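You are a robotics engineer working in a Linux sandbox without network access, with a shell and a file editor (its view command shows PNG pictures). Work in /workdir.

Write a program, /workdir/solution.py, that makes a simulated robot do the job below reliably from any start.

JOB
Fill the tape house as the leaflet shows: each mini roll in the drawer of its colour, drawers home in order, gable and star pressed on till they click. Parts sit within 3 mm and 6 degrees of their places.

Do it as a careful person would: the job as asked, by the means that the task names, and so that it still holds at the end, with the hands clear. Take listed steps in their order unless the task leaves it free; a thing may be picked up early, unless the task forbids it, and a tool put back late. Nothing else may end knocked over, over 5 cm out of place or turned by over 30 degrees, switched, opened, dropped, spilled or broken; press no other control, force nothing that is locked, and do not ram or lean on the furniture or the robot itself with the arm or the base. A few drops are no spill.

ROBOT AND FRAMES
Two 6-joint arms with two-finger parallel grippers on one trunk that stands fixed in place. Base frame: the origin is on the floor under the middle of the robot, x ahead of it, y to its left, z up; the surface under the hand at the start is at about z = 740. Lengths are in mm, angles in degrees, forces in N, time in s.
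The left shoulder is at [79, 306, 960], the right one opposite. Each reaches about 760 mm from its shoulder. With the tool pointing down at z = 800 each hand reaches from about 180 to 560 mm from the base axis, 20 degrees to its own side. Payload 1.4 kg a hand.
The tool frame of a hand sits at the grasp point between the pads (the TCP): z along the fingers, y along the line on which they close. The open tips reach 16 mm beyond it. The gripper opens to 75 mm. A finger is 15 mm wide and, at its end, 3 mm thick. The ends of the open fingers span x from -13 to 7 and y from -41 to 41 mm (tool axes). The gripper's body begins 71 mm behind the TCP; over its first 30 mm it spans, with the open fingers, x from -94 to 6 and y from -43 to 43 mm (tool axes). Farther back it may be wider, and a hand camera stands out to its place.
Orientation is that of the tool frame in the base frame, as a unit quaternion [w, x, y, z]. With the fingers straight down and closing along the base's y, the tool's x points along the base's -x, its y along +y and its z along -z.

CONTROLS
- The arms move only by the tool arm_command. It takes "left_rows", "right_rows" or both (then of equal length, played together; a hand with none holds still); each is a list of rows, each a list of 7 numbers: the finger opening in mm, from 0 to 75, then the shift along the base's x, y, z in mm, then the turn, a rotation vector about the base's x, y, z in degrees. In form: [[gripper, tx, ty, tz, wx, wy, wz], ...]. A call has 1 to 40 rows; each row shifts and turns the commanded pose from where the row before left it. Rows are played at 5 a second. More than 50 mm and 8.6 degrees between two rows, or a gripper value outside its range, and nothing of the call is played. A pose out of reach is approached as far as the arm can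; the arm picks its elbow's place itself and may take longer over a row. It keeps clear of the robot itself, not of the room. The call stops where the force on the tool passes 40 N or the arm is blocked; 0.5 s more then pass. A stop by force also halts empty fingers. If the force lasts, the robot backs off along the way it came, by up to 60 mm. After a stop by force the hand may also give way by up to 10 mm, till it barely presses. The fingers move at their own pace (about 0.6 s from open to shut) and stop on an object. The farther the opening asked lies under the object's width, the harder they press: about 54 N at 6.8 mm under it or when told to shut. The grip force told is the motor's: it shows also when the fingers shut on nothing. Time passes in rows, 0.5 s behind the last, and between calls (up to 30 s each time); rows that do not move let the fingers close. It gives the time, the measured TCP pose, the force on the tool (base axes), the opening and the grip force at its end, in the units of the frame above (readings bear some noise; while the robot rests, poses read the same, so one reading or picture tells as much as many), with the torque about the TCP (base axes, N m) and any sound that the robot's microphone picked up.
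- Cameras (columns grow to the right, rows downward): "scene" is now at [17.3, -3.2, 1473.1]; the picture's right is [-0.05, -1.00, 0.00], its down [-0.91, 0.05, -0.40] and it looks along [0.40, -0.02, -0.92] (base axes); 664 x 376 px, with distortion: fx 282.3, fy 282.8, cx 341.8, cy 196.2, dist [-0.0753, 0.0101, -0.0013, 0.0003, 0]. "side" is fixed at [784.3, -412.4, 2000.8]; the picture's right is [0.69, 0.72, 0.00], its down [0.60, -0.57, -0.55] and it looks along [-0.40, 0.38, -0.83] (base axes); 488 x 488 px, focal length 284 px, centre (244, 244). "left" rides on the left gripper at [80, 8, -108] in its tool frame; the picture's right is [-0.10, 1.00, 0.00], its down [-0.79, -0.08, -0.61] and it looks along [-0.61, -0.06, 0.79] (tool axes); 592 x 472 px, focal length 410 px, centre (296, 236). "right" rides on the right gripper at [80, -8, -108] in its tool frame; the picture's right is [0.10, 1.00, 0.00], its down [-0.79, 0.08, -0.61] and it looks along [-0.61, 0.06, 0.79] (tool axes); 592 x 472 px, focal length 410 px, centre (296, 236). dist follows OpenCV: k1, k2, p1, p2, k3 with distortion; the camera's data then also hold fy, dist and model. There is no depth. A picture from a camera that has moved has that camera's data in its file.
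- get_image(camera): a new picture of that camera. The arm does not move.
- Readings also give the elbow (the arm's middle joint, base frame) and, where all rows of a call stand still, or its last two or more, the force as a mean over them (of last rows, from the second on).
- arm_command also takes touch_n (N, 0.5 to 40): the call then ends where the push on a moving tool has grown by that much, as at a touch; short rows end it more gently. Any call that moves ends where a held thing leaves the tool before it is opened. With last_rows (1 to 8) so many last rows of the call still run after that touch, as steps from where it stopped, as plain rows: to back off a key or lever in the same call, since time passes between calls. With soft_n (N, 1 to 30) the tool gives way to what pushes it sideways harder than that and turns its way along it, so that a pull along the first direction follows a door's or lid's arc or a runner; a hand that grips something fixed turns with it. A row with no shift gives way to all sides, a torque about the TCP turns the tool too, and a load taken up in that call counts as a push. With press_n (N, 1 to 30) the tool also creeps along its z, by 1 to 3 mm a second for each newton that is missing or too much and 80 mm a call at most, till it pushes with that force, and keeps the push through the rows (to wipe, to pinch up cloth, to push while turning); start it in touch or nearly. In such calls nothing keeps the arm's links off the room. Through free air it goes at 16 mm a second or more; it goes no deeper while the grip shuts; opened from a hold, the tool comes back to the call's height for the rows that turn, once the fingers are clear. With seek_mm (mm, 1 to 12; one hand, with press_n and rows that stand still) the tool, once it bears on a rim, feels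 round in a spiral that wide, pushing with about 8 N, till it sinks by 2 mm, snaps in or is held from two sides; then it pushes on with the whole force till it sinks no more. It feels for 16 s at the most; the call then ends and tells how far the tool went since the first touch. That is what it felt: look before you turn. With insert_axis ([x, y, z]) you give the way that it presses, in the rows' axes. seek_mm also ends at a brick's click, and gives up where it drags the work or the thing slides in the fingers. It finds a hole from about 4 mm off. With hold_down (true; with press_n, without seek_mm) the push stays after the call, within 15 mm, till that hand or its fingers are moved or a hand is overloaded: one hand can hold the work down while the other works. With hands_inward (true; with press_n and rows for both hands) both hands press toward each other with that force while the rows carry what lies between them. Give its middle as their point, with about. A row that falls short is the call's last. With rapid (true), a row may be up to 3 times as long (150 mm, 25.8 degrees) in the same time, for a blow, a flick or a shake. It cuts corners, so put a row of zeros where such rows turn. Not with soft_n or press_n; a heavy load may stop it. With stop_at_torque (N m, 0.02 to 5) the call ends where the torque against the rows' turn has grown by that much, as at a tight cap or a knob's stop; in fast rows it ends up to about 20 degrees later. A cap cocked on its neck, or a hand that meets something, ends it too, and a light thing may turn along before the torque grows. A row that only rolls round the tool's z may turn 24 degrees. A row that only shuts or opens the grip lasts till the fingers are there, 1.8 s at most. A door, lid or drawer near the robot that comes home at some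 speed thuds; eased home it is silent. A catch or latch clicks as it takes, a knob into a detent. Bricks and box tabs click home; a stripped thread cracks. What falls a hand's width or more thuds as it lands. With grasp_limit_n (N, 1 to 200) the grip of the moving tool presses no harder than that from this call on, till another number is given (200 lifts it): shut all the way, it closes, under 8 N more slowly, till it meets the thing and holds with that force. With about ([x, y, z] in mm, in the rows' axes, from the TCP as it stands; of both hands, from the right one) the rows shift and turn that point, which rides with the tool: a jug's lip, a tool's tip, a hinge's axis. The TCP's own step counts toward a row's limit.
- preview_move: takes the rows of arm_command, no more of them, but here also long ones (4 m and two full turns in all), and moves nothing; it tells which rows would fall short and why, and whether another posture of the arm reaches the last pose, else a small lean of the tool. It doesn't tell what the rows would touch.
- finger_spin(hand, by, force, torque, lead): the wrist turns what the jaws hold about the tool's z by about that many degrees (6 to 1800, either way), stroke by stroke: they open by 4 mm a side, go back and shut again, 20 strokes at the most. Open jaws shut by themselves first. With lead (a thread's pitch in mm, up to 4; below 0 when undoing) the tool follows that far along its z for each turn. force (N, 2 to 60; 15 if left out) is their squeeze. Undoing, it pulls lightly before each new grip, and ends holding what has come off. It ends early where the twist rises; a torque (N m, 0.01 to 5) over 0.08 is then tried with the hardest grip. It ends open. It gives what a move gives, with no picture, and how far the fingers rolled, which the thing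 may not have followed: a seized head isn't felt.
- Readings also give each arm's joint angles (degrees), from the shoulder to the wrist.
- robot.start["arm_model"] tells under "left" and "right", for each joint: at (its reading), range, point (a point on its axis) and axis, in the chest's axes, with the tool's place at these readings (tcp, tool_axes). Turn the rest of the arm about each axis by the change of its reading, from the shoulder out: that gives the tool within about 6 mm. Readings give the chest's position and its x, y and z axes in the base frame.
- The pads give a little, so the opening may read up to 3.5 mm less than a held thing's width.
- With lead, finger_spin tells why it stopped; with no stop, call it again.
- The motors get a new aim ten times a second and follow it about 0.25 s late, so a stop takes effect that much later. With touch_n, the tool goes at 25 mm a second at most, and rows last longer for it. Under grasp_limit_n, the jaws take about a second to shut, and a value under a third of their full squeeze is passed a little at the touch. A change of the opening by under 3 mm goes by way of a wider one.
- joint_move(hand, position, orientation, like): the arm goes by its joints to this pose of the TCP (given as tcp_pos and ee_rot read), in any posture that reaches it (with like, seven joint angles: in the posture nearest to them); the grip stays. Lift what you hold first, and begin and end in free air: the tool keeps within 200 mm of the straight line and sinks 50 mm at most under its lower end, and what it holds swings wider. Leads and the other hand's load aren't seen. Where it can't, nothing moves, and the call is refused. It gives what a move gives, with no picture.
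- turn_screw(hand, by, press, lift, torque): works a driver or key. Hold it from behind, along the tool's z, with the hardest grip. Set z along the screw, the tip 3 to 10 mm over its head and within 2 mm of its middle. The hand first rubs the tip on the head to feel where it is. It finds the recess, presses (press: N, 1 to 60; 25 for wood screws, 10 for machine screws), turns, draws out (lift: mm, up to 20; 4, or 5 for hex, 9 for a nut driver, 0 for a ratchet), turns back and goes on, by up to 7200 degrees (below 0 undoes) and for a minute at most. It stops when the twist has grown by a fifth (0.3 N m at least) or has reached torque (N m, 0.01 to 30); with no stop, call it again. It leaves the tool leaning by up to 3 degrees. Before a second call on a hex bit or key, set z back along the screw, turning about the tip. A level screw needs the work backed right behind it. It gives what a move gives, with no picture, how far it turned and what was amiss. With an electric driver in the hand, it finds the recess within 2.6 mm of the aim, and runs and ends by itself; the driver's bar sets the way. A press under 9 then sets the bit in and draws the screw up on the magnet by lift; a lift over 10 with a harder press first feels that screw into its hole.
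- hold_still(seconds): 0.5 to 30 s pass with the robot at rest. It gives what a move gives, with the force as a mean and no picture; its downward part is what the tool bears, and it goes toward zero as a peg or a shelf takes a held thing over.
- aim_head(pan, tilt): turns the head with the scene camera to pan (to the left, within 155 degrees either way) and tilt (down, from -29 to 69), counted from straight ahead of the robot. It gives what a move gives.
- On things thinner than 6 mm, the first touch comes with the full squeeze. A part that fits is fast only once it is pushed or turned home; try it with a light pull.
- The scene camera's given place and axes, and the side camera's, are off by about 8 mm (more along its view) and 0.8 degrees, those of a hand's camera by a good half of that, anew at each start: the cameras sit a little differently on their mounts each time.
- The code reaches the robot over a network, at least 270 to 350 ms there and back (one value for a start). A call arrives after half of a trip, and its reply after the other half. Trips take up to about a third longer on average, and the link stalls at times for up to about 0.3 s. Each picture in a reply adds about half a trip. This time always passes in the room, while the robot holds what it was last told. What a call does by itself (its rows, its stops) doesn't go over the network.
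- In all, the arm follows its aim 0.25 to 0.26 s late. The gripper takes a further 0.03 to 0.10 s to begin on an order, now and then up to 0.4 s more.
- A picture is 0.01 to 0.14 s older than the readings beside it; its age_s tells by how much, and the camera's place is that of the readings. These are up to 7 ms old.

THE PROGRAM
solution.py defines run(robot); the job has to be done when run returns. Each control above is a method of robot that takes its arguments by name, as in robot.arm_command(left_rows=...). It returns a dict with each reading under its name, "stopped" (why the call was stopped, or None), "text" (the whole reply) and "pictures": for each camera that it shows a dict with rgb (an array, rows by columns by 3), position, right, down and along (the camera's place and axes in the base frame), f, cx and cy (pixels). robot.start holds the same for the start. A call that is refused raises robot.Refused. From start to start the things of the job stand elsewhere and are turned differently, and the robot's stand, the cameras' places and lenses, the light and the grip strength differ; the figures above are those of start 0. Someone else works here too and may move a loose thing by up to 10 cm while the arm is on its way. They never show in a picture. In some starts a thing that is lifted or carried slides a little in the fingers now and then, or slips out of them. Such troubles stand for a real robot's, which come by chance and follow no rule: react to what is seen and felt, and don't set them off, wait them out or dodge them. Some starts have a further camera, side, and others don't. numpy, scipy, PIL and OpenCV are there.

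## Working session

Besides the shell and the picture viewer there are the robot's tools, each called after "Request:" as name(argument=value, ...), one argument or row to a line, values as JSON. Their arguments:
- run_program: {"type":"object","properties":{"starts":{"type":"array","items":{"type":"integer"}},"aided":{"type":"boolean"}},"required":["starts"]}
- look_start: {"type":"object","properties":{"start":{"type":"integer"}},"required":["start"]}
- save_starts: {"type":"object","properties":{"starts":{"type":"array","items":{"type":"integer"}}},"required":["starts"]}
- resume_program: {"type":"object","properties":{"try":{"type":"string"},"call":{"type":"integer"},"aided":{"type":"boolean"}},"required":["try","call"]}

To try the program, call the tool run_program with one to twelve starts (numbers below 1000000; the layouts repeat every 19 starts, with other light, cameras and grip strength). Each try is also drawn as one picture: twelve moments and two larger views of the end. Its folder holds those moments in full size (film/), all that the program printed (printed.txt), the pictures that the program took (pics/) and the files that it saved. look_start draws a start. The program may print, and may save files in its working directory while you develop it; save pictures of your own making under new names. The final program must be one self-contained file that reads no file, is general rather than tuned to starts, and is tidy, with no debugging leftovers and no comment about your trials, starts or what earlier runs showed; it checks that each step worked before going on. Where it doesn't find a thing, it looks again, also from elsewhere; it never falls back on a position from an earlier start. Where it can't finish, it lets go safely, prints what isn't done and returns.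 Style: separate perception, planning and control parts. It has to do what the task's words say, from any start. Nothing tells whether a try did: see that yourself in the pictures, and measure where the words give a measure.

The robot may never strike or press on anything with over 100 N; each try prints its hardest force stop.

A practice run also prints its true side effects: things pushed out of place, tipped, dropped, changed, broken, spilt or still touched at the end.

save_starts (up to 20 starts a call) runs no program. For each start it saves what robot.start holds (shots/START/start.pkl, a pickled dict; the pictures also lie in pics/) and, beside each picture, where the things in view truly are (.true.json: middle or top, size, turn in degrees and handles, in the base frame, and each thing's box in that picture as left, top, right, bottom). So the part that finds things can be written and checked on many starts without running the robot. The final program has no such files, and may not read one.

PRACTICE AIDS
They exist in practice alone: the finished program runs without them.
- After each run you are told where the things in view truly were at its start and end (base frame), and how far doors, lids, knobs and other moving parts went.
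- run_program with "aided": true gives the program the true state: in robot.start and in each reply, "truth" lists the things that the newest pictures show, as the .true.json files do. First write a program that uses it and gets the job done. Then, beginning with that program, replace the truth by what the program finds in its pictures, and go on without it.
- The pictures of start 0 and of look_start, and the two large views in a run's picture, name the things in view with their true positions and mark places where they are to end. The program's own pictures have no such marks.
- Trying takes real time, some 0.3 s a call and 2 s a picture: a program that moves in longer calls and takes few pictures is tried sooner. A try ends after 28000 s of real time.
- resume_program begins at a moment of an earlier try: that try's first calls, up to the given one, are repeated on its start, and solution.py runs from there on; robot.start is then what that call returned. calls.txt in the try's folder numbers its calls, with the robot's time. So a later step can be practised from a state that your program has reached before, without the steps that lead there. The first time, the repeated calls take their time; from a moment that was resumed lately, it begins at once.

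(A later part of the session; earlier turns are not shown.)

View /workdir/v/a.png

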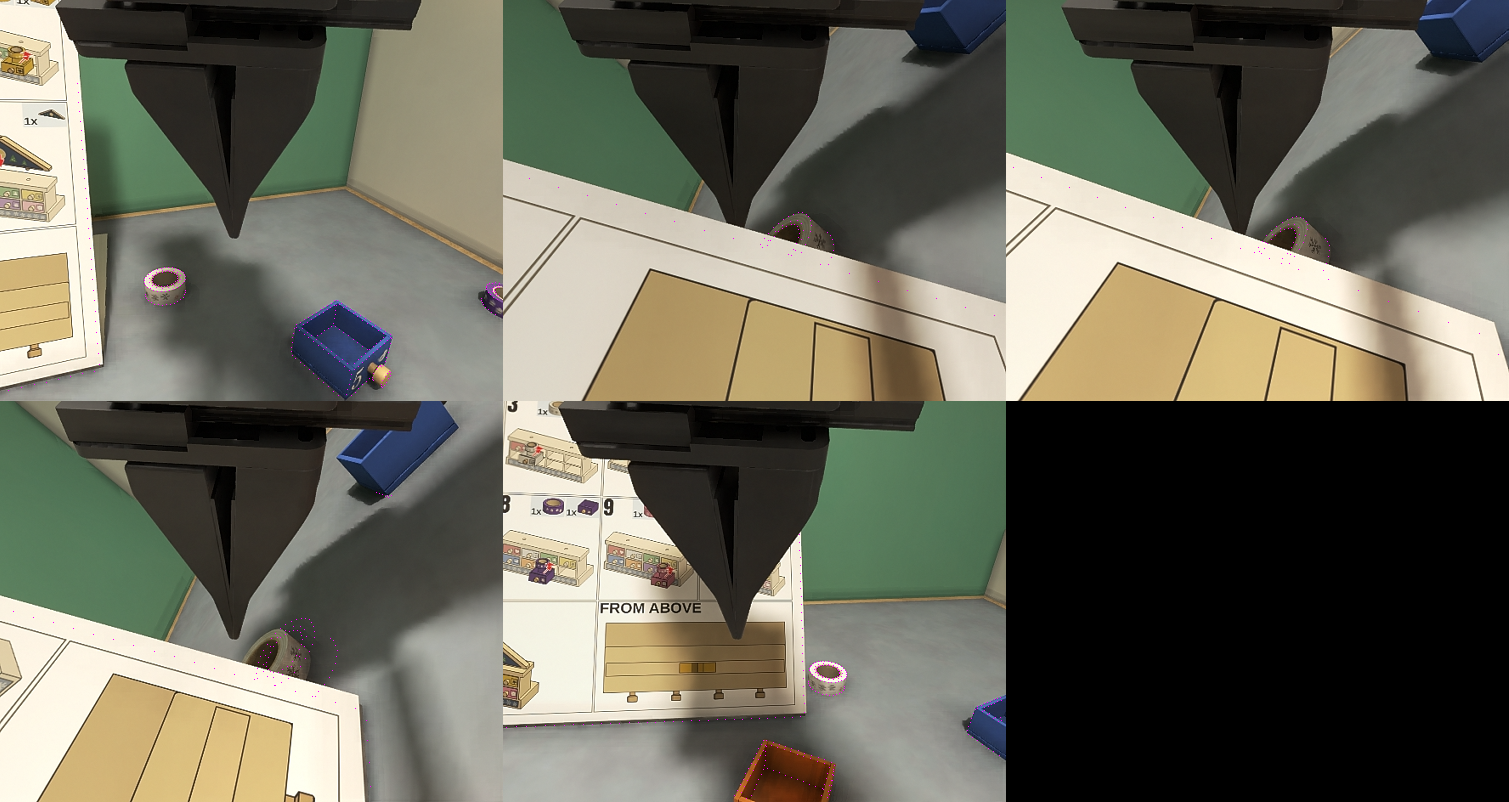

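```bash
cd /workdir/dev; wc -l src/*; ls
```

```text
    14 src/00_head.py
   226 src/10_geometry.py
   117 src/20_shapes.py
   185 src/30_kinematics.py
   324 src/40_vision.py
   135 src/45_estimate.py
   312 src/50_world.py
   195 src/60_routes.py
   362 src/64_moves.py
   200 src/66_steps.py
   206 src/70_control.py
   374 src/75_skills.py
    80 src/80_survey.py
   250 src/85_job.py
  2980 total
a1.py
a10.py
a2.py
a3.py
a4.py
a5.py
a6.py
a7.py
a8.py
a9.py
b1.py
b2.py
ba1.pkl
ba2.pkl
ba3_-1.5.pkl
ba3_-1.pkl
ba3_-2.5.pkl
c1.py
c2.pkl
c2.py
c3.py
c4.py
c5.py
c6.pkl
c6.py
c7.py
cams.pkl
cmd.py
d1.py
d10.py
d2.pkl
d2.py
d3.py
d4.py
d5.py
d6.pkl
d6.py
d7.py
d8.py
d9.py
e
e1.py
e10.py
e11.py
e12.py
e13.py
e14.py
e15.py
e16.py
e17.py
e2.py
e20.py
e3.py
e4.py
e5.py
e6.py
e7.py
e8.py
e9.py
ed.py
f1.py
f2.py
f3.py
f4.py
f5.py
f6.pkl
f6.py
f7.py
f8.py
g1.py
g2.pkl
g2.py
g2a.pkl
g3.py
g4.py
g5.py
g6.py
g7.py
grid.py
h1.py
h2.py
h3.py
h4.py
h5.py
h6.pkl
h6.py
h7.py
h8.py
inn.py
j1.pkl
j1.py
j2.py
j3.py
j4.py
j5.py
k1.py
k2.py
k3.py
k4.py
k5.py
k6.py
k7.py
kin0.py
lay.py
lib.py
lib0.py
m1.py
m2.py
m3.py
m4.py
m5.py
m6.py
m7.py
mk.sh
mkx.sh
mock.py
mont.py
n1.py
n2.py
n3.py
n4.sh
n5.py
n6.py
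n7.py
o1.py
o2.py
o3.py
o4.py
o5.pkl
o5.py
o6.py
old
p1.py
p2.py
q1.py
q2.py
q3.py
q4.py
q5.py
r1.py
r2.py
r3.py
r4.py
r5.py
r6.py
r7.py
r8.py
r9.py
rec.py
replay.py
s1.py
s2.py
s3.py
s4.py
s5.py
s6.py
s7.py
sg.py
sh1.py
shp0.py
src
t1.py
top.py
tops.py
tr.py
trk0.py
tx.py
x_base.py
```

```bash
cd /workdir/dev; cat src/60_routes*
```

```text
# =============================================================================
# Planning: room around the arm, and routes through it
# =============================================================================

def balls(points, radius):
    return np.c_[points, np.full(len(points), radius)]


FINGER_BALLS = np.vstack([balls(finger.skin, 0.0) for finger in FINGERS.values()])
BODY_BALLS = np.vstack([balls(box(np.linspace(-82, -6, 5), np.linspace(-44, 44, 6), (-78, -92)), 13.0),
                        balls(box([-44], [0], (-115, -140, -165)), 42.0), balls(box((0, 25, 50), [0], [-122]), 15.0),
                        balls(box([81], (-8, 8), [-112]), 17.5)])
FINGER_SIDES = np.repeat(list(FINGERS), [len(finger.skin) for finger in FINGERS.values()])
LINKS = [Shape([prism(circle(47, 8, (x, 0)), 2, (-40, length))], 50.0) for x, length in ((FOREARM[0] / 2, 240), (0, 95))]
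FAR = 40.0
# The robot's body, as the height and the front of a low part and a high part.
TRUNK = ((865.0, 187.0), (1000.0, 95.0))


def placed(things):
    """Things as obstacles: shapes with poses."""
    return [(thing.shape, thing.pose) for thing in things]


def arm_parts(arm, tool, opening):
    """An arm from its elbow on as obstacles, with its tool at a pose."""
    frames = arm.frames(arm.solve(tool))
    return [*hand_parts(tool, opening), (WRIST, tool), *zip(LINKS, frames[2:4])]


def skin_of(things, frame):
    """Points all over some things, in a frame."""
    return np.vstack([np.zeros((0, 3)), *(carry(inverse(frame) @ thing.pose, thing.shape.skin) for thing in things)])


def room_among(obstacles, points, radii=0.0):
    """For each row of points, the least distance of their balls from any obstacle."""
    radii = np.broadcast_to(radii, points.shape[1])
    room = np.full(len(points), FAR)
    low, high = points.min(axis=1) - radii.max(), points.max(axis=1) + radii.max()
    for shape, place in obstacles:
        corners = carry(place, box(*shape.bulk.bounds.T))
        bottom, top = corners.min(axis=0) - 0.7 * FAR, corners.max(axis=0) + 0.7 * FAR
        rows = np.flatnonzero(((low < top) & (high > bottom)).all(axis=1))
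        near = points[rows]
        row, column = np.nonzero(((near + radii[:, None] > bottom) & (near - radii[:, None] < top)).all(axis=2))
        if len(row):
            gaps = shape.bulk.distance(carry(inverse(place), near[row, column])) - radii[column]
            np.minimum.at(room, rows[row], gaps)
    return room


class Space:
    """The room that an arm, and what it holds, has among the things.

    A wall may stand at the table's rim, unless the arm already is beyond it.
    """

    def __init__(self, world, arm, ignore=(), with_other_hand=False):
        self.world, self.arm = world, arm
        load = skin_of([thing for thing in world.things if thing.root is arm and thing not in ignore], arm.pose)
        self.carried = np.vstack([FINGER_BALLS, BODY_BALLS, balls(load, 0.0)])
        self.obstacles = placed(thing for thing in world.things if thing.root is not arm and thing not in ignore)
        self.obstacles += [part for other in world.arms if with_other_hand and other is not arm
                           for part in arm_parts(other, other.pose, other.opening)]
        points, radii = self.balls(arm.pose[None], arm.joints[None], np.array([arm.opening]))
        self.beyond_rim = max(RIM_WIDTH, (radii - world.inside_rims(points)).max() + 3.0)

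    def balls(self, tools, joints, openings):
        """The centres of the balls that fill the load, the hand and the forearm, and their radii."""
        frames = self.arm.frames(joints)
        hand = carry(tools, self.carried[:, :3])
        hand[:, :len(FINGER_SIDES)] += FINGER_SIDES[:, None] * (tools[:, :3, 1] * openings[:, None] / 2)[:, None]
        links = [carry(frames[2], box([FOREARM[0] / 2], [0], (0, 65, 130, 195))),
                 carry(frames[3], [(0, 0, 0), (0, 0, 50)])]
        return np.concatenate([hand, *links], axis=1), np.r_[self.carried[:, 3], np.full(6, 45.0)]

    def room(self, tools, openings, least_slack=1.5):
        """The room at each tool pose: below zero in a collision or out of reach."""
        joints = self.arm.solve(tools)
        room = np.full(len(tools), -50.0)
        able = slack(joints) > least_slack
        if able.any():
            points, radii = self.balls(tools[able], joints[able], np.broadcast_to(openings, len(tools))[able])
            inside = self.world.inside_rims(points) + self.beyond_rim - radii
            as_read = carry(self.arm.chain.tool(joints[able]), BODY_BALLS[:, :3])
            ahead = [np.maximum(as_read[..., 2] - top, as_read[..., 0] - front) for top, front in TRUNK]
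            room[able] = np.min([room_among(self.obstacles, points, radii), inside.min(axis=1),
                                 (np.min(ahead, axis=0) - BODY_BALLS[:, 3]).min(axis=1) + 5.0,
                                 (points[..., 2] - radii).min(axis=1) - TABLE], axis=0)
        return room

    def blind(self, tools, heights=0.0):
        """Whether something tall hides the fingers' place at each tool pose from the camera, raised by some height."""
        tips = carry(tools, [(0, 0, 10)])
        eyes = carry(shift(z=heights) @ tools, [self.arm.mount[:3, 3]])
        sight = eyes + (tips - eyes) * np.linspace(0, 0.73, 9)[:, None]
        return np.any([np.zeros(len(tools)), *((room_among([part], sight) < 8) & (room_among([part], tips) > 2)
                                               for part in self.obstacles if part[0] in (HOUSE, GABLE))], axis=0)


def to_polar(arm, tool):
    """A tool pose as bearing, radius and height from the shoulder's axis, twist, and two angles of swing."""
    x, y, _ = tool[:3, 3] - arm.chain.shoulder
    bearing = math.degrees(math.atan2(y, x))
    hand = turn("z", -bearing) @ tool @ FINGERS_DOWN
    twist = yaw_of(hand)
    return np.r_[bearing, math.hypot(x, y), tool[2, 3], twist, turn_vector((turn("z", -twist) @ hand)[:3, :3])[:2]]


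def from_polar(arm, polar):
    bearing, radius, height, twist = polar.T[:4]
    swing = identities([len(polar)])
    swing[:, :3, :3] = Rotation.from_rotvec(np.c_[polar[:, 4:], np.zeros(len(polar))], degrees=True).as_matrix()
    return upright(*arm.chain.shoulder[:2], height, bearing) @ upright(radius, 0, 0, twist) @ swing @ FINGERS_DOWN


POLAR_SCALE = np.array([7.5, 1.0, 1.0, 3.0, 4.0, 4.0])


def route(space, start, goal, opening, wanted_room=12.0):
    """Tool poses that lead from start to goal clear of all things, low where possible; None if there is no way."""
    arm = space.arm
    ends = np.array([to_polar(arm, start), to_polar(arm, goal)])
    lifts, pulls = grid((0, 30, 65, 100, 150, 210), (0, 70, 160))
    detours = np.c_[np.zeros(len(lifts)), -pulls, lifts, np.zeros((len(lifts), 3))][1:]
    nodes = np.vstack([ends, *(end + detours for end in ends)])
    nodes = np.vstack([nodes, *(np.c_[nodes[2:, :3], np.tile(end[3:], (len(nodes) - 2, 1))] for end in ends)])
    nodes = nodes[np.sort(np.unique(np.c_[nodes, np.arange(len(nodes)) == 1].round(), axis=0, return_index=True)[1])]
    least_slack = min(1.5, slack(arm.solve(start)) - 1.0)
    rooms = space.room(from_polar(arm, nodes), opening, least_slack)
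    if rooms[1] <= -50:
        return None
    ends_room = rooms[:2].clip(None, wanted_room)
    nodes = nodes[(rooms > wanted_room) | (np.arange(len(nodes)) < 2)]
    lengths = np.linalg.norm((nodes[:, None] - nodes) * POLAR_SCALE, axis=2)
    costs, legs = lengths + 30.0, {}
    while True:
        way = shortest_way(costs)
        if way is None:
            return None
        for a, b in zip(way, way[1:]):
            if (a, b) not in legs:
                leg = np.linspace(nodes[a], nodes[b], int(lengths[a, b] / 14) + 2)
                from_ends = np.linalg.norm((leg[:, None] - ends) * POLAR_SCALE, axis=2)
                needed = np.where(from_ends < 45, ends_room - 1.0, (ends_room - 1.0).clip(0) + 0.15 * (from_ends - 45))
                legs[a, b] = from_polar(arm, leg)
                if (space.room(legs[a, b], opening, least_slack) < needed.min(axis=1).clip(None, wanted_room))[1:].any():
                    costs[a, b] = np.inf
                    break
        else:
            return np.concatenate([legs[a, b] for a, b in zip(way, way[1:])])


def shortest_way(costs):
    """The cheapest chain of nodes from node 0 to node 1."""
    total, before = np.full(len(costs), np.inf), np.zeros(len(costs), int)
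    total[0] = 0.0
    for _ in range(4):
        through = total[:, None] + costs
        better = through.min(axis=0) < total
        total[better], before[better] = through.min(axis=0)[better], through.argmin(axis=0)[better]
    way = [1]
    while np.isfinite(total[1]) and way[0] != 0:
        way.insert(0, before[way[0]])
    return way if way[0] == 0 else None


def best_view(world, weights, highest_only=False):
    """The arm and tool pose from which the most of the weighted table spots show, and how well each one does."""
    options = []
    wanted = np.flatnonzero(weights > 0.03 * weights.max())
    stations = ((280, 1000), (430, 960), (380, 900), (520, 940), (550, 890))[:2 if highest_only else None]
    bearings, yaws, tilts = grid(np.arange(-42, 43, 14), (-60, -30, 0, 30, 60), (0, 15, 30))
    for arm in world.arms:
        tools = np.concatenate([upright(*arm.chain.shoulder[:2], height, bearings) @ shift(radius)
                                @ pointing(yaws, tilts) for radius, height in stations])
        if arm.chain.side not in world.rims:
            tools = tools[arm.chain.side * (tools[:, 1, 3] - arm.chain.shoulder[1]) < -30]
        tools = tools[Space(world, arm).room(tools, arm.opening) > 25]
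        points = carry(inverse(tools @ arm.mount), TABLE_SPOTS[wanted])
        across, down = (points[..., k] / points[..., 2].clip(1) for k in (0, 1))
        inside = (np.abs(across) < 0.62) & (down > -0.48) & (down < np.where(np.abs(across) > 0.3, 0.4, -0.05))
        scores = inside * plainness(points)
        for k in np.argsort(-(scores @ weights[wanted]))[:40]:
            shown = np.zeros(len(weights))
            shown[wanted] = scores[k]
            for thing in world.things:
                if thing.shape not in SMALL and shown.any():
                    back = inverse(thing.pose)
                    eye = (back @ tools[k] @ arm.mount)[:3, 3]
                    shown[shown > 0] *= ~thing.shape.bulk.hides(carry(back, TABLE_SPOTS[shown > 0]), eye)
            way = np.abs(arm.solve(tools[k]) - arm.joints).max()
            options.append((shown @ weights / (1 + way / 200), arm, tools[k], shown))
    return max(options, key=lambda option: option[0])[1:]
```

```bash
cd /workdir/dev; cat src/64_moves*
```

```text
# =============================================================================
# Planning: how to take a thing, and where to carry or slide it
# =============================================================================

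class Grasp(NamedTuple):
    """The tool's pose in a thing's frame. With no width, the shut fingers push or hook the thing.

    The fingers come down to where they would hold the thing if it were displaced. Closing askew, they swivel it;
    the hand may pull back meanwhile, to keep it off what stands behind. A grasp may need some bend in the elbow,
    and a free sight of the thing from some height.
    """

    seat: np.ndarray
    width: float
    lift: float
    cost: float = 0.0
    displacement: np.ndarray = np.eye(4)
    spare: float = 20.0
    pull: float = 0.0
    bend: float = 0.0
    sight: float = 1000.0

    @property
    def landing(self):
        return shift(self.pull) @ self.displacement @ self.seat

    @property
    def swivel(self):
        return self.displacement if self.width else np.eye(4)

    @property
    def opening(self):
        return min(MAX_OPENING, self.width + self.spare) if self.width else 0.0


class Move(NamedTuple):
    cost: float
    arm: ArmModel
    grasp: Grasp
    goal: np.ndarray
    blockers: tuple = ()


def pinch(spot, depth, yaw, tilt):
    """The tool with its pads on a spot, and its tips past that spot by a depth."""
    return shift(*spot) @ pointing(yaw, tilt) @ shift(z=depth - 16.0)


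def fingertip(spot, yaw, tilt, roll=0.0):
    """The tool with the front corner of its shut fingers on a spot."""
    return shift(*spot) @ pointing(yaw, tilt, roll) @ shift(-7.0, 0.0, -16.0)


def tilt_cost(tilt):
    return tilt ** 2 / 60


def small_grasp(seat, width, lift, cost=0.0):
    return Grasp(seat, width, lift, cost, bend=30.0, sight=lift)


def drawer_grasps():
    for tilt in (0, 15, 30, 40, 47):
        for yaw in (0, 180):
            for back in (0.0, 13.0)[:1 + (tilt > 30)]:
                seat = turn("z", yaw) @ pinch((-back, 0, 15 + tilt / 20), 9.0, 0, tilt)
                yield small_grasp(seat, 48.0, 32.0, tilt_cost(tilt) + back)
            yield small_grasp(pinch((-5.9, 0, 14 + tilt / 20), 8.0, yaw + 90, tilt), 59.8, 32.0, tilt_cost(tilt) + 12)


def full_holder_grasps():
    for y, tilt, yaw, twist in zip(*grid((0, -18, 18, -40, 40), (20, 35, 47, 54), (90, 270), (0, 18, 27, 36, 47))):
        spot, pull = GABLE_IN_HOLDER @ shift(0, y, 52 - 0.6 * abs(y)), 34.0 * (twist > 0)
        yield Grasp(spot @ pinch((0, 0, 0), 8.0, yaw, tilt), 16.0, 40.0, tilt_cost(tilt) + abs(y) / 4 + 1.5 * twist,
                    shift(-pull) @ spot @ turn("z", twist * np.sign(yaw - 180)) @ inverse(spot), 20.0 + 2 * pull, pull)


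GRASPS = {
    FULL_HOLDER: list(full_holder_grasps()),
    ROLL: [small_grasp(pinch((0, 0, 12.5 + tilt / 40), 4.0 + tilt / 30, yaw, tilt), 35.0, 22.0, tilt_cost(tilt))
           for tilt in (0, 15, 30, 40, 48, 52) for yaw in range(0, 360, 20)],
    DRAWER: list(drawer_grasps()),
    HOUSE: [Grasp(pinch((28, y, 87), 12.0, yaw, tilt), 56.0, 32.0, tilt_cost(tilt) + abs(y) / 4)
            for tilt in (0, 15, 30, 45) for yaw in (90, 270) for y in (0, -54, 54, -98, 98)],
    GABLE: [Grasp(pinch((0, 0, 52), 16.0, yaw, tilt), 16.0, 48.0, tilt_cost(tilt))
            for tilt in (0, 10, 20, 30, 40, 48) for yaw in (90, 270)],
    BLOCK: [Grasp(pinch((0, 0, 11 + tilt / 12), 6.0, yaw, tilt), 50.0 if yaw % 180 else 60.0, 24.0, tilt_cost(tilt))
            for tilt in (15, 30, 40, 47) for yaw in (0, 90, 180, 270)],
    HOLDER: [Grasp(pinch((0, y, 11 + tilt / 15), 6.0, yaw, tilt), 60.0, 24.0, tilt_cost(tilt) + abs(y) / 8)
             for tilt in (0, 25, 45) for yaw in (90, 270) for y in (0, -100, 100)],
    STAR: [*(Grasp(pinch((0, 0, 36), 12.0, yaw, tilt), 12.0, 45.0, tilt_cost(tilt))
             for tilt in (0, 15, 30, 40, 48) for yaw in (90, 270)),
           *(Grasp(pinch((0, 0, 40.4), 10.0, yaw, tilt), 45.6, 40.0, tilt_cost(tilt))
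             for tilt in (0, 15, 30, 40, 48) for yaw in (0, 180))]}
STOWING_GRASP = small_grasp(pinch((-21, 0, 16), 8.0, 0, 33), 48.0, 32.0)
PUSHING_SEAT, PUSHING_OPENING = fingertip((-32.1, 0, 0.3), 0, 51), 26.0
CHECKING_SEATS = {side: shift(-78.0, 20.0 * side, 48.0) @ pointing(-20.0 * side, 20.0) for side in (1, -1)}
# Stages of a drawer's way into its cubby: depth, slant (1 is the full one), and room from the wall and the floor.
BEFORE_CUBBY, POISED, NOSED_IN = (-18.0, 1.0, 4.5, 4.5), (-5.0, 1.0, 4.5, 4.0), (5.0, 1.0, 4.5, 4.0)
ENTRY_YAW, ENTRY_PITCH = 8.5, 14.0
# A roll is put a little behind its drawer's middle, as it creeps forward on the way into the cubby.
ROLL_AIM = shift(1.5)
OVER_RIM = ROLL_AIM @ shift(z=28.0)


def glides(cubby):
    """The later stages, in two moves. In the lower row, the fingers' backs meet the house's top sooner."""
    depth = 30.0 if cubby[2, 3] > 40 else 25.0
    return ((9.0, 0.85, -2.0, -1.0), (16.0, 0.35, -1.0, -0.5)), ((22.0, 0.1, 0.0, 0.0), (depth, 0.0, 0.75, 0.5))


def entering(cubby, side, depth, slant, wall, floor):
    """A drawer's pose in the house's frame, with its nose up and turned away from the wall on one side."""
    mouth = cubby @ shift(-24.3, side * (24.75 - wall), floor)
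    return mouth @ turn("z", -ENTRY_YAW * side * slant) @ turn("y", -ENTRY_PITCH * slant) @ shift(depth - 24, -24 * side)


def strain(arm, tools):
    """A cost that grows as the joints near their limits."""
    joints = arm.solve(tools)
    stretch = 2.0 * (48.0 - joints[..., 2]) + 4.0 * (30.0 - joints[..., 2]).clip(0)
    return np.where(slack(joints) > 2.0, np.maximum(2.0 * (20.0 - slack(joints)), stretch).clip(0), np.inf)


def landing_costs(space, tools, grasps):
    """What it costs to come down from above to each tool pose; infinite where the hand has no room."""
    lifts, openings, bends, sights = np.array([(one.lift, one.opening, one.bend, one.sight) for one in grasps]).T
    costs = strain(space.arm, tools) + 40.0 * space.blind(tools)
    costs[(space.arm.solve(tools)[:, 2] < bends) | space.blind(tools, sights)] = np.inf
    for mishap in space.arm.mishaps:
        costs += 70.0 * (gap(tools, mishap) < 15) * (np.abs(tools - mishap)[:, :3, :3].max(axis=(1, 2)) < 0.12)
    for share in (0.0, 0.5, 1.0):
        able = np.isfinite(costs)
        room = space.room(shift(z=share * lifts[able]) @ tools[able], openings[able])
        costs[able] += np.where(room > 2.0, 3.0 * (7.0 - room).clip(0), np.inf)
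    return costs


def takeable(world, arm, place, grasps, ignore=()):
    """The grasps that an arm can take on a thing at some place, with their costs, the cheapest first."""
    if arm.load or not grasps:
        return []
    costs = landing_costs(Space(world, arm, ignore), place @ np.array([grasp.landing for grasp in grasps]), grasps)
    return sorted(((cost + grasp.cost, grasp) for cost, grasp in zip(costs, grasps) if np.isfinite(cost)),
                  key=lambda option: option[0])


def graspable(world, thing):
    return any(takeable(world, arm, thing.pose, GRASPS[thing.shape]) for arm in world.arms)


def plan_carry(world, thing, goals, costs, grasps=None):
    """The cheapest way to lift a thing to one of the goals, or None."""
    moves = []
    for arm in world.arms:
        space = Space(world, arm, ignore=world.family(thing))
        for cost, grasp in takeable(world, arm, thing.pose, grasps or GRASPS[thing.shape])[:12]:
            best = np.argsort(costs + strain(arm, goals @ grasp.seat))[:14]
            tools = goals[best] @ grasp.seat
            totals = cost + costs[best] + landing_costs(space, tools, [grasp] * len(best))
            totals += np.abs(arm.solve(tools) - arm.solve(thing.pose @ grasp.seat))[:, 5] / 20
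            moves.append(Move(totals.min(), arm, grasp, goals[best[totals.argmin()]]))
    return min((move for move in moves if np.isfinite(move.cost)), key=lambda move: move.cost, default=None)


def free_places(world, thing, shunned):
    """Poses in easy reach where a small thing would stand well clear of the others, with their costs."""
    spots = shift(*grid(np.arange(275.0, 600.0, 25.0), np.arange(-650.0, 651.0, 25.0), [TABLE]))
    reach = np.min([gap(spots, pose(arm.chain.shoulder)) for arm in world.arms], axis=0)
    spots = spots[(reach < 520) & (reach > 230) & (world.inside_rims(spots[:, :3, 3]) > 110)]
    others = placed(other for other in world.things if other.root is other and other is not thing)
    rim = carry(spots, prism([*circle(thing.shape.bulk.radius, 12), (0, 0)], 2, [8.0]))
    room = np.minimum(room_among(others, rim), room_among(shunned, rim) + 10)
    costs = gap(spots, thing.pose) / 6 + 2.0 * (28.0 - room).clip(0)
    best = [k for k in np.argsort(costs) if room[k] > 10][:24]
    yaws = np.arange(-180.0, 180.0, 30.0)
    return (spots[best, None] @ turn("z", yaws)).reshape(-1, 4, 4), np.add.outer(costs[best], np.abs(yaws) / 12).ravel()


def partway(start, goals, shares):
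    """Poses on the table that lie some share of the way from a start to goals."""
    x, y, z = (start[:3, 3] + np.multiply.outer(shares, goals[..., :3, 3] - start[:3, 3])).T
    return upright(x, y, z, yaw_of(start) + shares * wrap(yaw_of(goals) - yaw_of(start)))


def sweep(shape, start, goal):
    """The poses through which a shape slides."""
    length = gap(start, goal) + shape.bulk.radius * np.radians(abs(wrap(yaw_of(goal) - yaw_of(start))))
    return partway(start, goal, np.linspace(0, 1, int(length / 20) + 3))


def course(thing, move):
    """The poses through which a thing slides in a move, and those of the tool."""
    grasp, corners = move.grasp, (thing.pose, thing.pose @ move.grasp.swivel, move.goal)
    poses = np.vstack([sweep(thing.shape, *ends) for ends in zip(corners, corners[1:])])
    return poses, sweep(thing.shape, thing.pose @ grasp.displacement, move.goal) @ grasp.seat


def plan_slide(world, thing, choices, score, least_gain, ignore=()):
    """The slide over the table that lowers a score most, or None. Choices are grasps, each with its goals.

    Small parts that can be lifted away do not bar a slide; they are listed as its blockers.
    """
    family = world.family(thing)
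    loose = [other for other in world.things if other.root is other and other.shape in SMALL and other is not thing
             and gap(other.pose, thing.pose) < 400 and graspable(world, other)]
    ignored = [member for other in (*loose, *ignore) for member in world.family(other)]
    fixed = placed(other for other in world.things if other not in ignored + family)
    place, skin, now = thing.pose, skin_of(family, thing.pose), score(thing.pose[None])[0]
    needed = min(6.0, room_among(fixed, carry(place[None], skin))[0] - 1.0)

    @functools.cache
    def clear_between(*ends):
        points = carry(sweep(thing.shape, *(np.frombuffer(end).reshape(4, 4) for end in ends)), skin)
        return room_among(fixed, points).min() > needed and world.inside_rims(points).min() > 0

    def fits(start, goal):
        return clear_between(start.tobytes(), goal.tobytes())

    scores_of = {key: score(goals) for key, goals in {id(goals): goals for _, goals in choices}.items()}
    goals_of = {id(grasp): goals for grasp, goals in choices if scores_of[id(goals)].min() < now - least_gain}
    grasps = [grasp for grasp, _ in choices if id(grasp) in goals_of and fits(place, place @ grasp.swivel)]
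    options = []
    for arm in world.arms:
        for cost, grasp in takeable(world, arm, place, grasps, ignored + family * (thing.shape in SMALL))[:40]:
            goals = goals_of[id(grasp)]
            scores = scores_of[id(goals)]
            strains = [strain(arm, partway(place @ grasp.displacement, goals, share) @ grasp.seat)
                       for share in (0.25, 0.5, 1.0)]
            totals = np.where(scores < now - least_gain, scores + (cost + np.max(strains, axis=0)) / 3, np.inf)
            options += [Move(total, arm, grasp, goal) for total, goal in zip(totals, goals) if np.isfinite(total)]
    moves = []
    options.sort(key=lambda move: move.cost)
    for move in itertools.islice((move for move in options if fits(place @ move.grasp.swivel, move.goal)), 150):
        poses, tools = course(thing, move)
        tools = np.vstack([tools, shift(z=move.grasp.lift) @ tools[-1:]])
        space = Space(world, move.arm, ignored + family)
        if space.room(tools, move.grasp.opening).min() > 2.0 and np.ptp(np.diff(move.arm.solve(tools), axis=0)) < 90:
            hand = space.balls(tools, move.arm.solve(tools), np.full(len(tools), move.grasp.opening))
            blockers = tuple(other for other in loose if room_among(placed([other]), *hand).min() < 4
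                             or room_among([(thing.shape, p) for p in poses], skin_of([other], np.eye(4))[None]) < 7)
            moves.append(move._replace(cost=move.cost + 25.0 * len(blockers), blockers=blockers))
        if len(moves) > 10:
            break
    return min(moves, key=lambda move: move.cost, default=None)


def outward(world, thing):
    """A thing's place, headed away from the nearer shoulder."""
    shoulder = min((arm.chain.shoulder for arm in world.arms), key=lambda spot: gap(pose(spot), thing.pose))
    return upright(*thing.pose[:3, 3], np.degrees(np.arctan2(*(thing.pose[:2, 3] - shoulder[:2])[::-1])))


def steps_around(*lengths):
    angles, ways = grid(np.arange(0.0, 360.0, 15.0), lengths)
    return shift(ways * np.cos(np.radians(angles)), ways * np.sin(np.radians(angles)))


def core_hooks(roll, heading):
    """Ways to put the shut fingers into a far roll's core, each with the goals that it may be drawn to."""
    goals = steps_around(25.0, 45.0, 70.0) @ roll.pose
    for yaw, tilt, spin in zip(*grid((-20, 0, 20), (35, 45, 50, 53, 56, 60), (0, -40, 40, -75, 75, -100, 100))):
        for rank, depth in enumerate((7.0, 5.5, 4.0)):
            tool, size = dipped(pointing(yaw, tilt, spin), 15.0, depth)
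            spare = CORE - size
            if spare > 0.5:
                cost = tilt_cost(tilt) + abs(spin) / 8 + 5.0 * max(0.0, 3 - spare) + 10.0 * rank
                seat = inverse(roll.pose) @ heading @ shift(-max(0.0, spare - 3)) @ tool
                yield Grasp(seat, 0.0, 20.0, cost, sight=0.0), goals


def wall_pinches(drawer, heading):
    """Ways to pinch a far drawer's wall at a near corner, each with the goals that it may be drawn to."""
    for face, side, twist in zip(*grid((0, 90, 180, 270), (1, -1), (0, 12, 24, 36))):
        crossing = turn("z", face) @ upright(-21.0, side * 15.5, 26.0, -side * twist)
        if abs(wrap(yaw_of(drawer.pose @ crossing) - yaw_of(heading))) > 35:
            continue
        goals = steps_around(25.0, 45.0, 70.0, 100.0, 140.0) @ drawer.pose @ turn("z", -side * twist)
        for past, tilt in zip(*grid((7.0, 9.0, 12.0, 16.0), (40, 46, 51, 54, 57, 60))):
            depth = min(11.0, past / math.tan(math.radians(tilt)) - 0.02 * past ** 2 + 1.0)
            opening = (8.5 + past * math.sin(math.radians(twist))) / math.cos(math.radians(twist)) + 4.0
            landing = crossing @ fingertip((past, side * (opening / 2 + 1.6), -depth), 0, tilt)
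            seat = turn("z", face) @ fingertip((past - 21.0, side * 22.5, 26.0 - depth), 0, tilt)
            cost = tilt_cost(tilt) + twist / 2 + 400.0 / past
            yield Grasp(seat, 3.0, 20.0, cost, landing @ inverse(seat), opening - 3.0, sight=0.0), goals


def dipped(tool, rim, depth):
    """A turned tool with its shut fingers sunk below the middle of a rim, and the radius that they take up there."""
    points = carry(tool, HOOK_POINTS)
    sunk = points[points[:, 2] < points[:, 2].min() + depth]
    middle = (sunk.min(axis=0) + sunk.max(axis=0)) / 2
    return pose((0, 0, rim - depth / 2) - middle) @ tool, np.linalg.norm((sunk - middle)[:, :2], axis=1).max()


HOOK_POINTS = np.vstack([finger.bulk.surface(1.5) for finger in FINGERS.values()])
HOOK_POINTS = HOOK_POINTS[HOOK_POINTS[:, 2] > -12]


def remoteness(world, places):
    """How hard a small part is to get at: its distance from the nearer shoulder, and more behind a large thing."""
    ways = np.array([arm.chain.shoulder for arm in world.arms])[:, None] * (1, 1, 0) - places[:, :3, 3] * (1, 1, 0)
    way = ways[np.linalg.norm(ways, axis=2).argmin(axis=0), np.arange(len(places))]
    reach = np.linalg.norm(way, axis=1)
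    line = places[:, None, :3, 3] + (way / reach[:, None])[:, None] * np.arange(30, 150, 15)[:, None]
    large = placed(thing for thing in world.things if thing.shape not in SMALL)
    hidden = (36.0 - room_among(large, line + (0, 0, 8))).clip(0, 60)
    return np.maximum(reach, 560 + reach / 20) + 2.0 * hidden


def awkwardness(places, holds):
    """How hard a thing is to take at these places, by the best of some holds (arms, each with a grasp)."""
    return np.min([grasp.cost / 3 + 3.0 * (15.0 - slack(arm.solve(places @ grasp.seat))).clip(0)
                   for arm, grasp in holds], axis=0)


def pushes(thing):
    """Ways to push a long thing, each with its goals: straight on by its middle, or swung by one end."""
    front, back = thing.shape.bulk.bounds[:, 0]
    for face, end in zip(*grid((0, 180), (0, 1, -1))):
        middle = shift((front + back) / 2) @ turn("z", face)
        swung = shift(y=-end * 70.0) @ turn("z", -end * np.arange(10.0, 66.0, 5.0)) @ shift(y=end * 70.0)
        goals = thing.pose @ middle @ (swung if end else shift(np.arange(10.0, 170.0, 10.0))) @ inverse(middle)
        for yaw, tilt in zip(*grid((-35, 0, 35), (30, 38, 46, 52, 57))):
            tip = (front - back) / 2 - 15.0 * math.cos(math.radians(tilt)) + 3.0, end * 100, 4.0
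            cost = 40.0 * abs(end) + tilt_cost(tilt) + abs(yaw) / 2
            yield Grasp(middle @ fingertip(tip, yaw, tilt), 0.0, 30.0, cost, middle @ shift(-11) @ inverse(middle)), goals


def shoves(world, thing, home):
    """All ways to slide a large thing, with goals around its place and around a home."""
    x, y, yaw = grid((0, -40, -80, -140, 40, 80, 140), (0, -50, 50, -110, 110), np.arange(-90, 91, 15))
    goals = shift(x, y) @ thing.pose @ turn("z", yaw)
    x, y, yaw = grid((0, -30, -70, -110, -150, 30, 70, 120), (0, -35, 35, -90, 90), np.arange(-180, 180, 15))
    middle = shift(thing.shape.bulk.centre[0])
    goals = np.vstack([goals, shift(x, y) @ home @ middle @ turn("z", yaw) @ inverse(middle)])
    goals = goals[np.abs(wrap(yaw_of(goals) - yaw_of(thing.pose))) < 130]
    grasps = GRASPS.get(world.sought_as(thing)) or GRASPS[thing.shape]
    return [(grasp, goals) for grasp in grasps] + ([] if thing.shape is BLOCK else list(pushes(thing)))


def zone(points, height):
    """The patch of the table that lies under those of some points that are lower than a height, as an obstacle."""
    spots = points[points[..., 2] < TABLE + height][:, :2]
    spots = (spots[:, None] + circle(10.0, 6)).reshape(-1, 2).round(-1)
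    return Shape([prism(spots[ConvexHull(spots).vertices], 2, (-200, 200))], 1000.0), shift(z=TABLE)


def swept(world, thing, move, height):
    """The zone through which a thing and the hand pass in a slide."""
    poses, tools = course(thing, move)
    hand, radii = Space(world, move.arm).balls(tools, move.arm.solve(tools), np.full(len(tools), move.grasp.opening))
    hand[..., 2] -= radii
    return zone(np.vstack([*hand, *carry(poses, thing.shape.skin)]), height)


def intrusion(zones, shape, places):
    """How deep a shape at each of these places lies in some zones."""
    points = carry(places, shape.skin[::5])
    depths = [(8.0 - area.bulk.distance(carry(inverse(place), points.reshape(-1, 3)))).clip(0) for area, place in zones]
    depths = np.sum(depths, axis=0).reshape(len(places), -1)
    return depths.max(axis=1) + 2.0 * depths.mean(axis=1)
```

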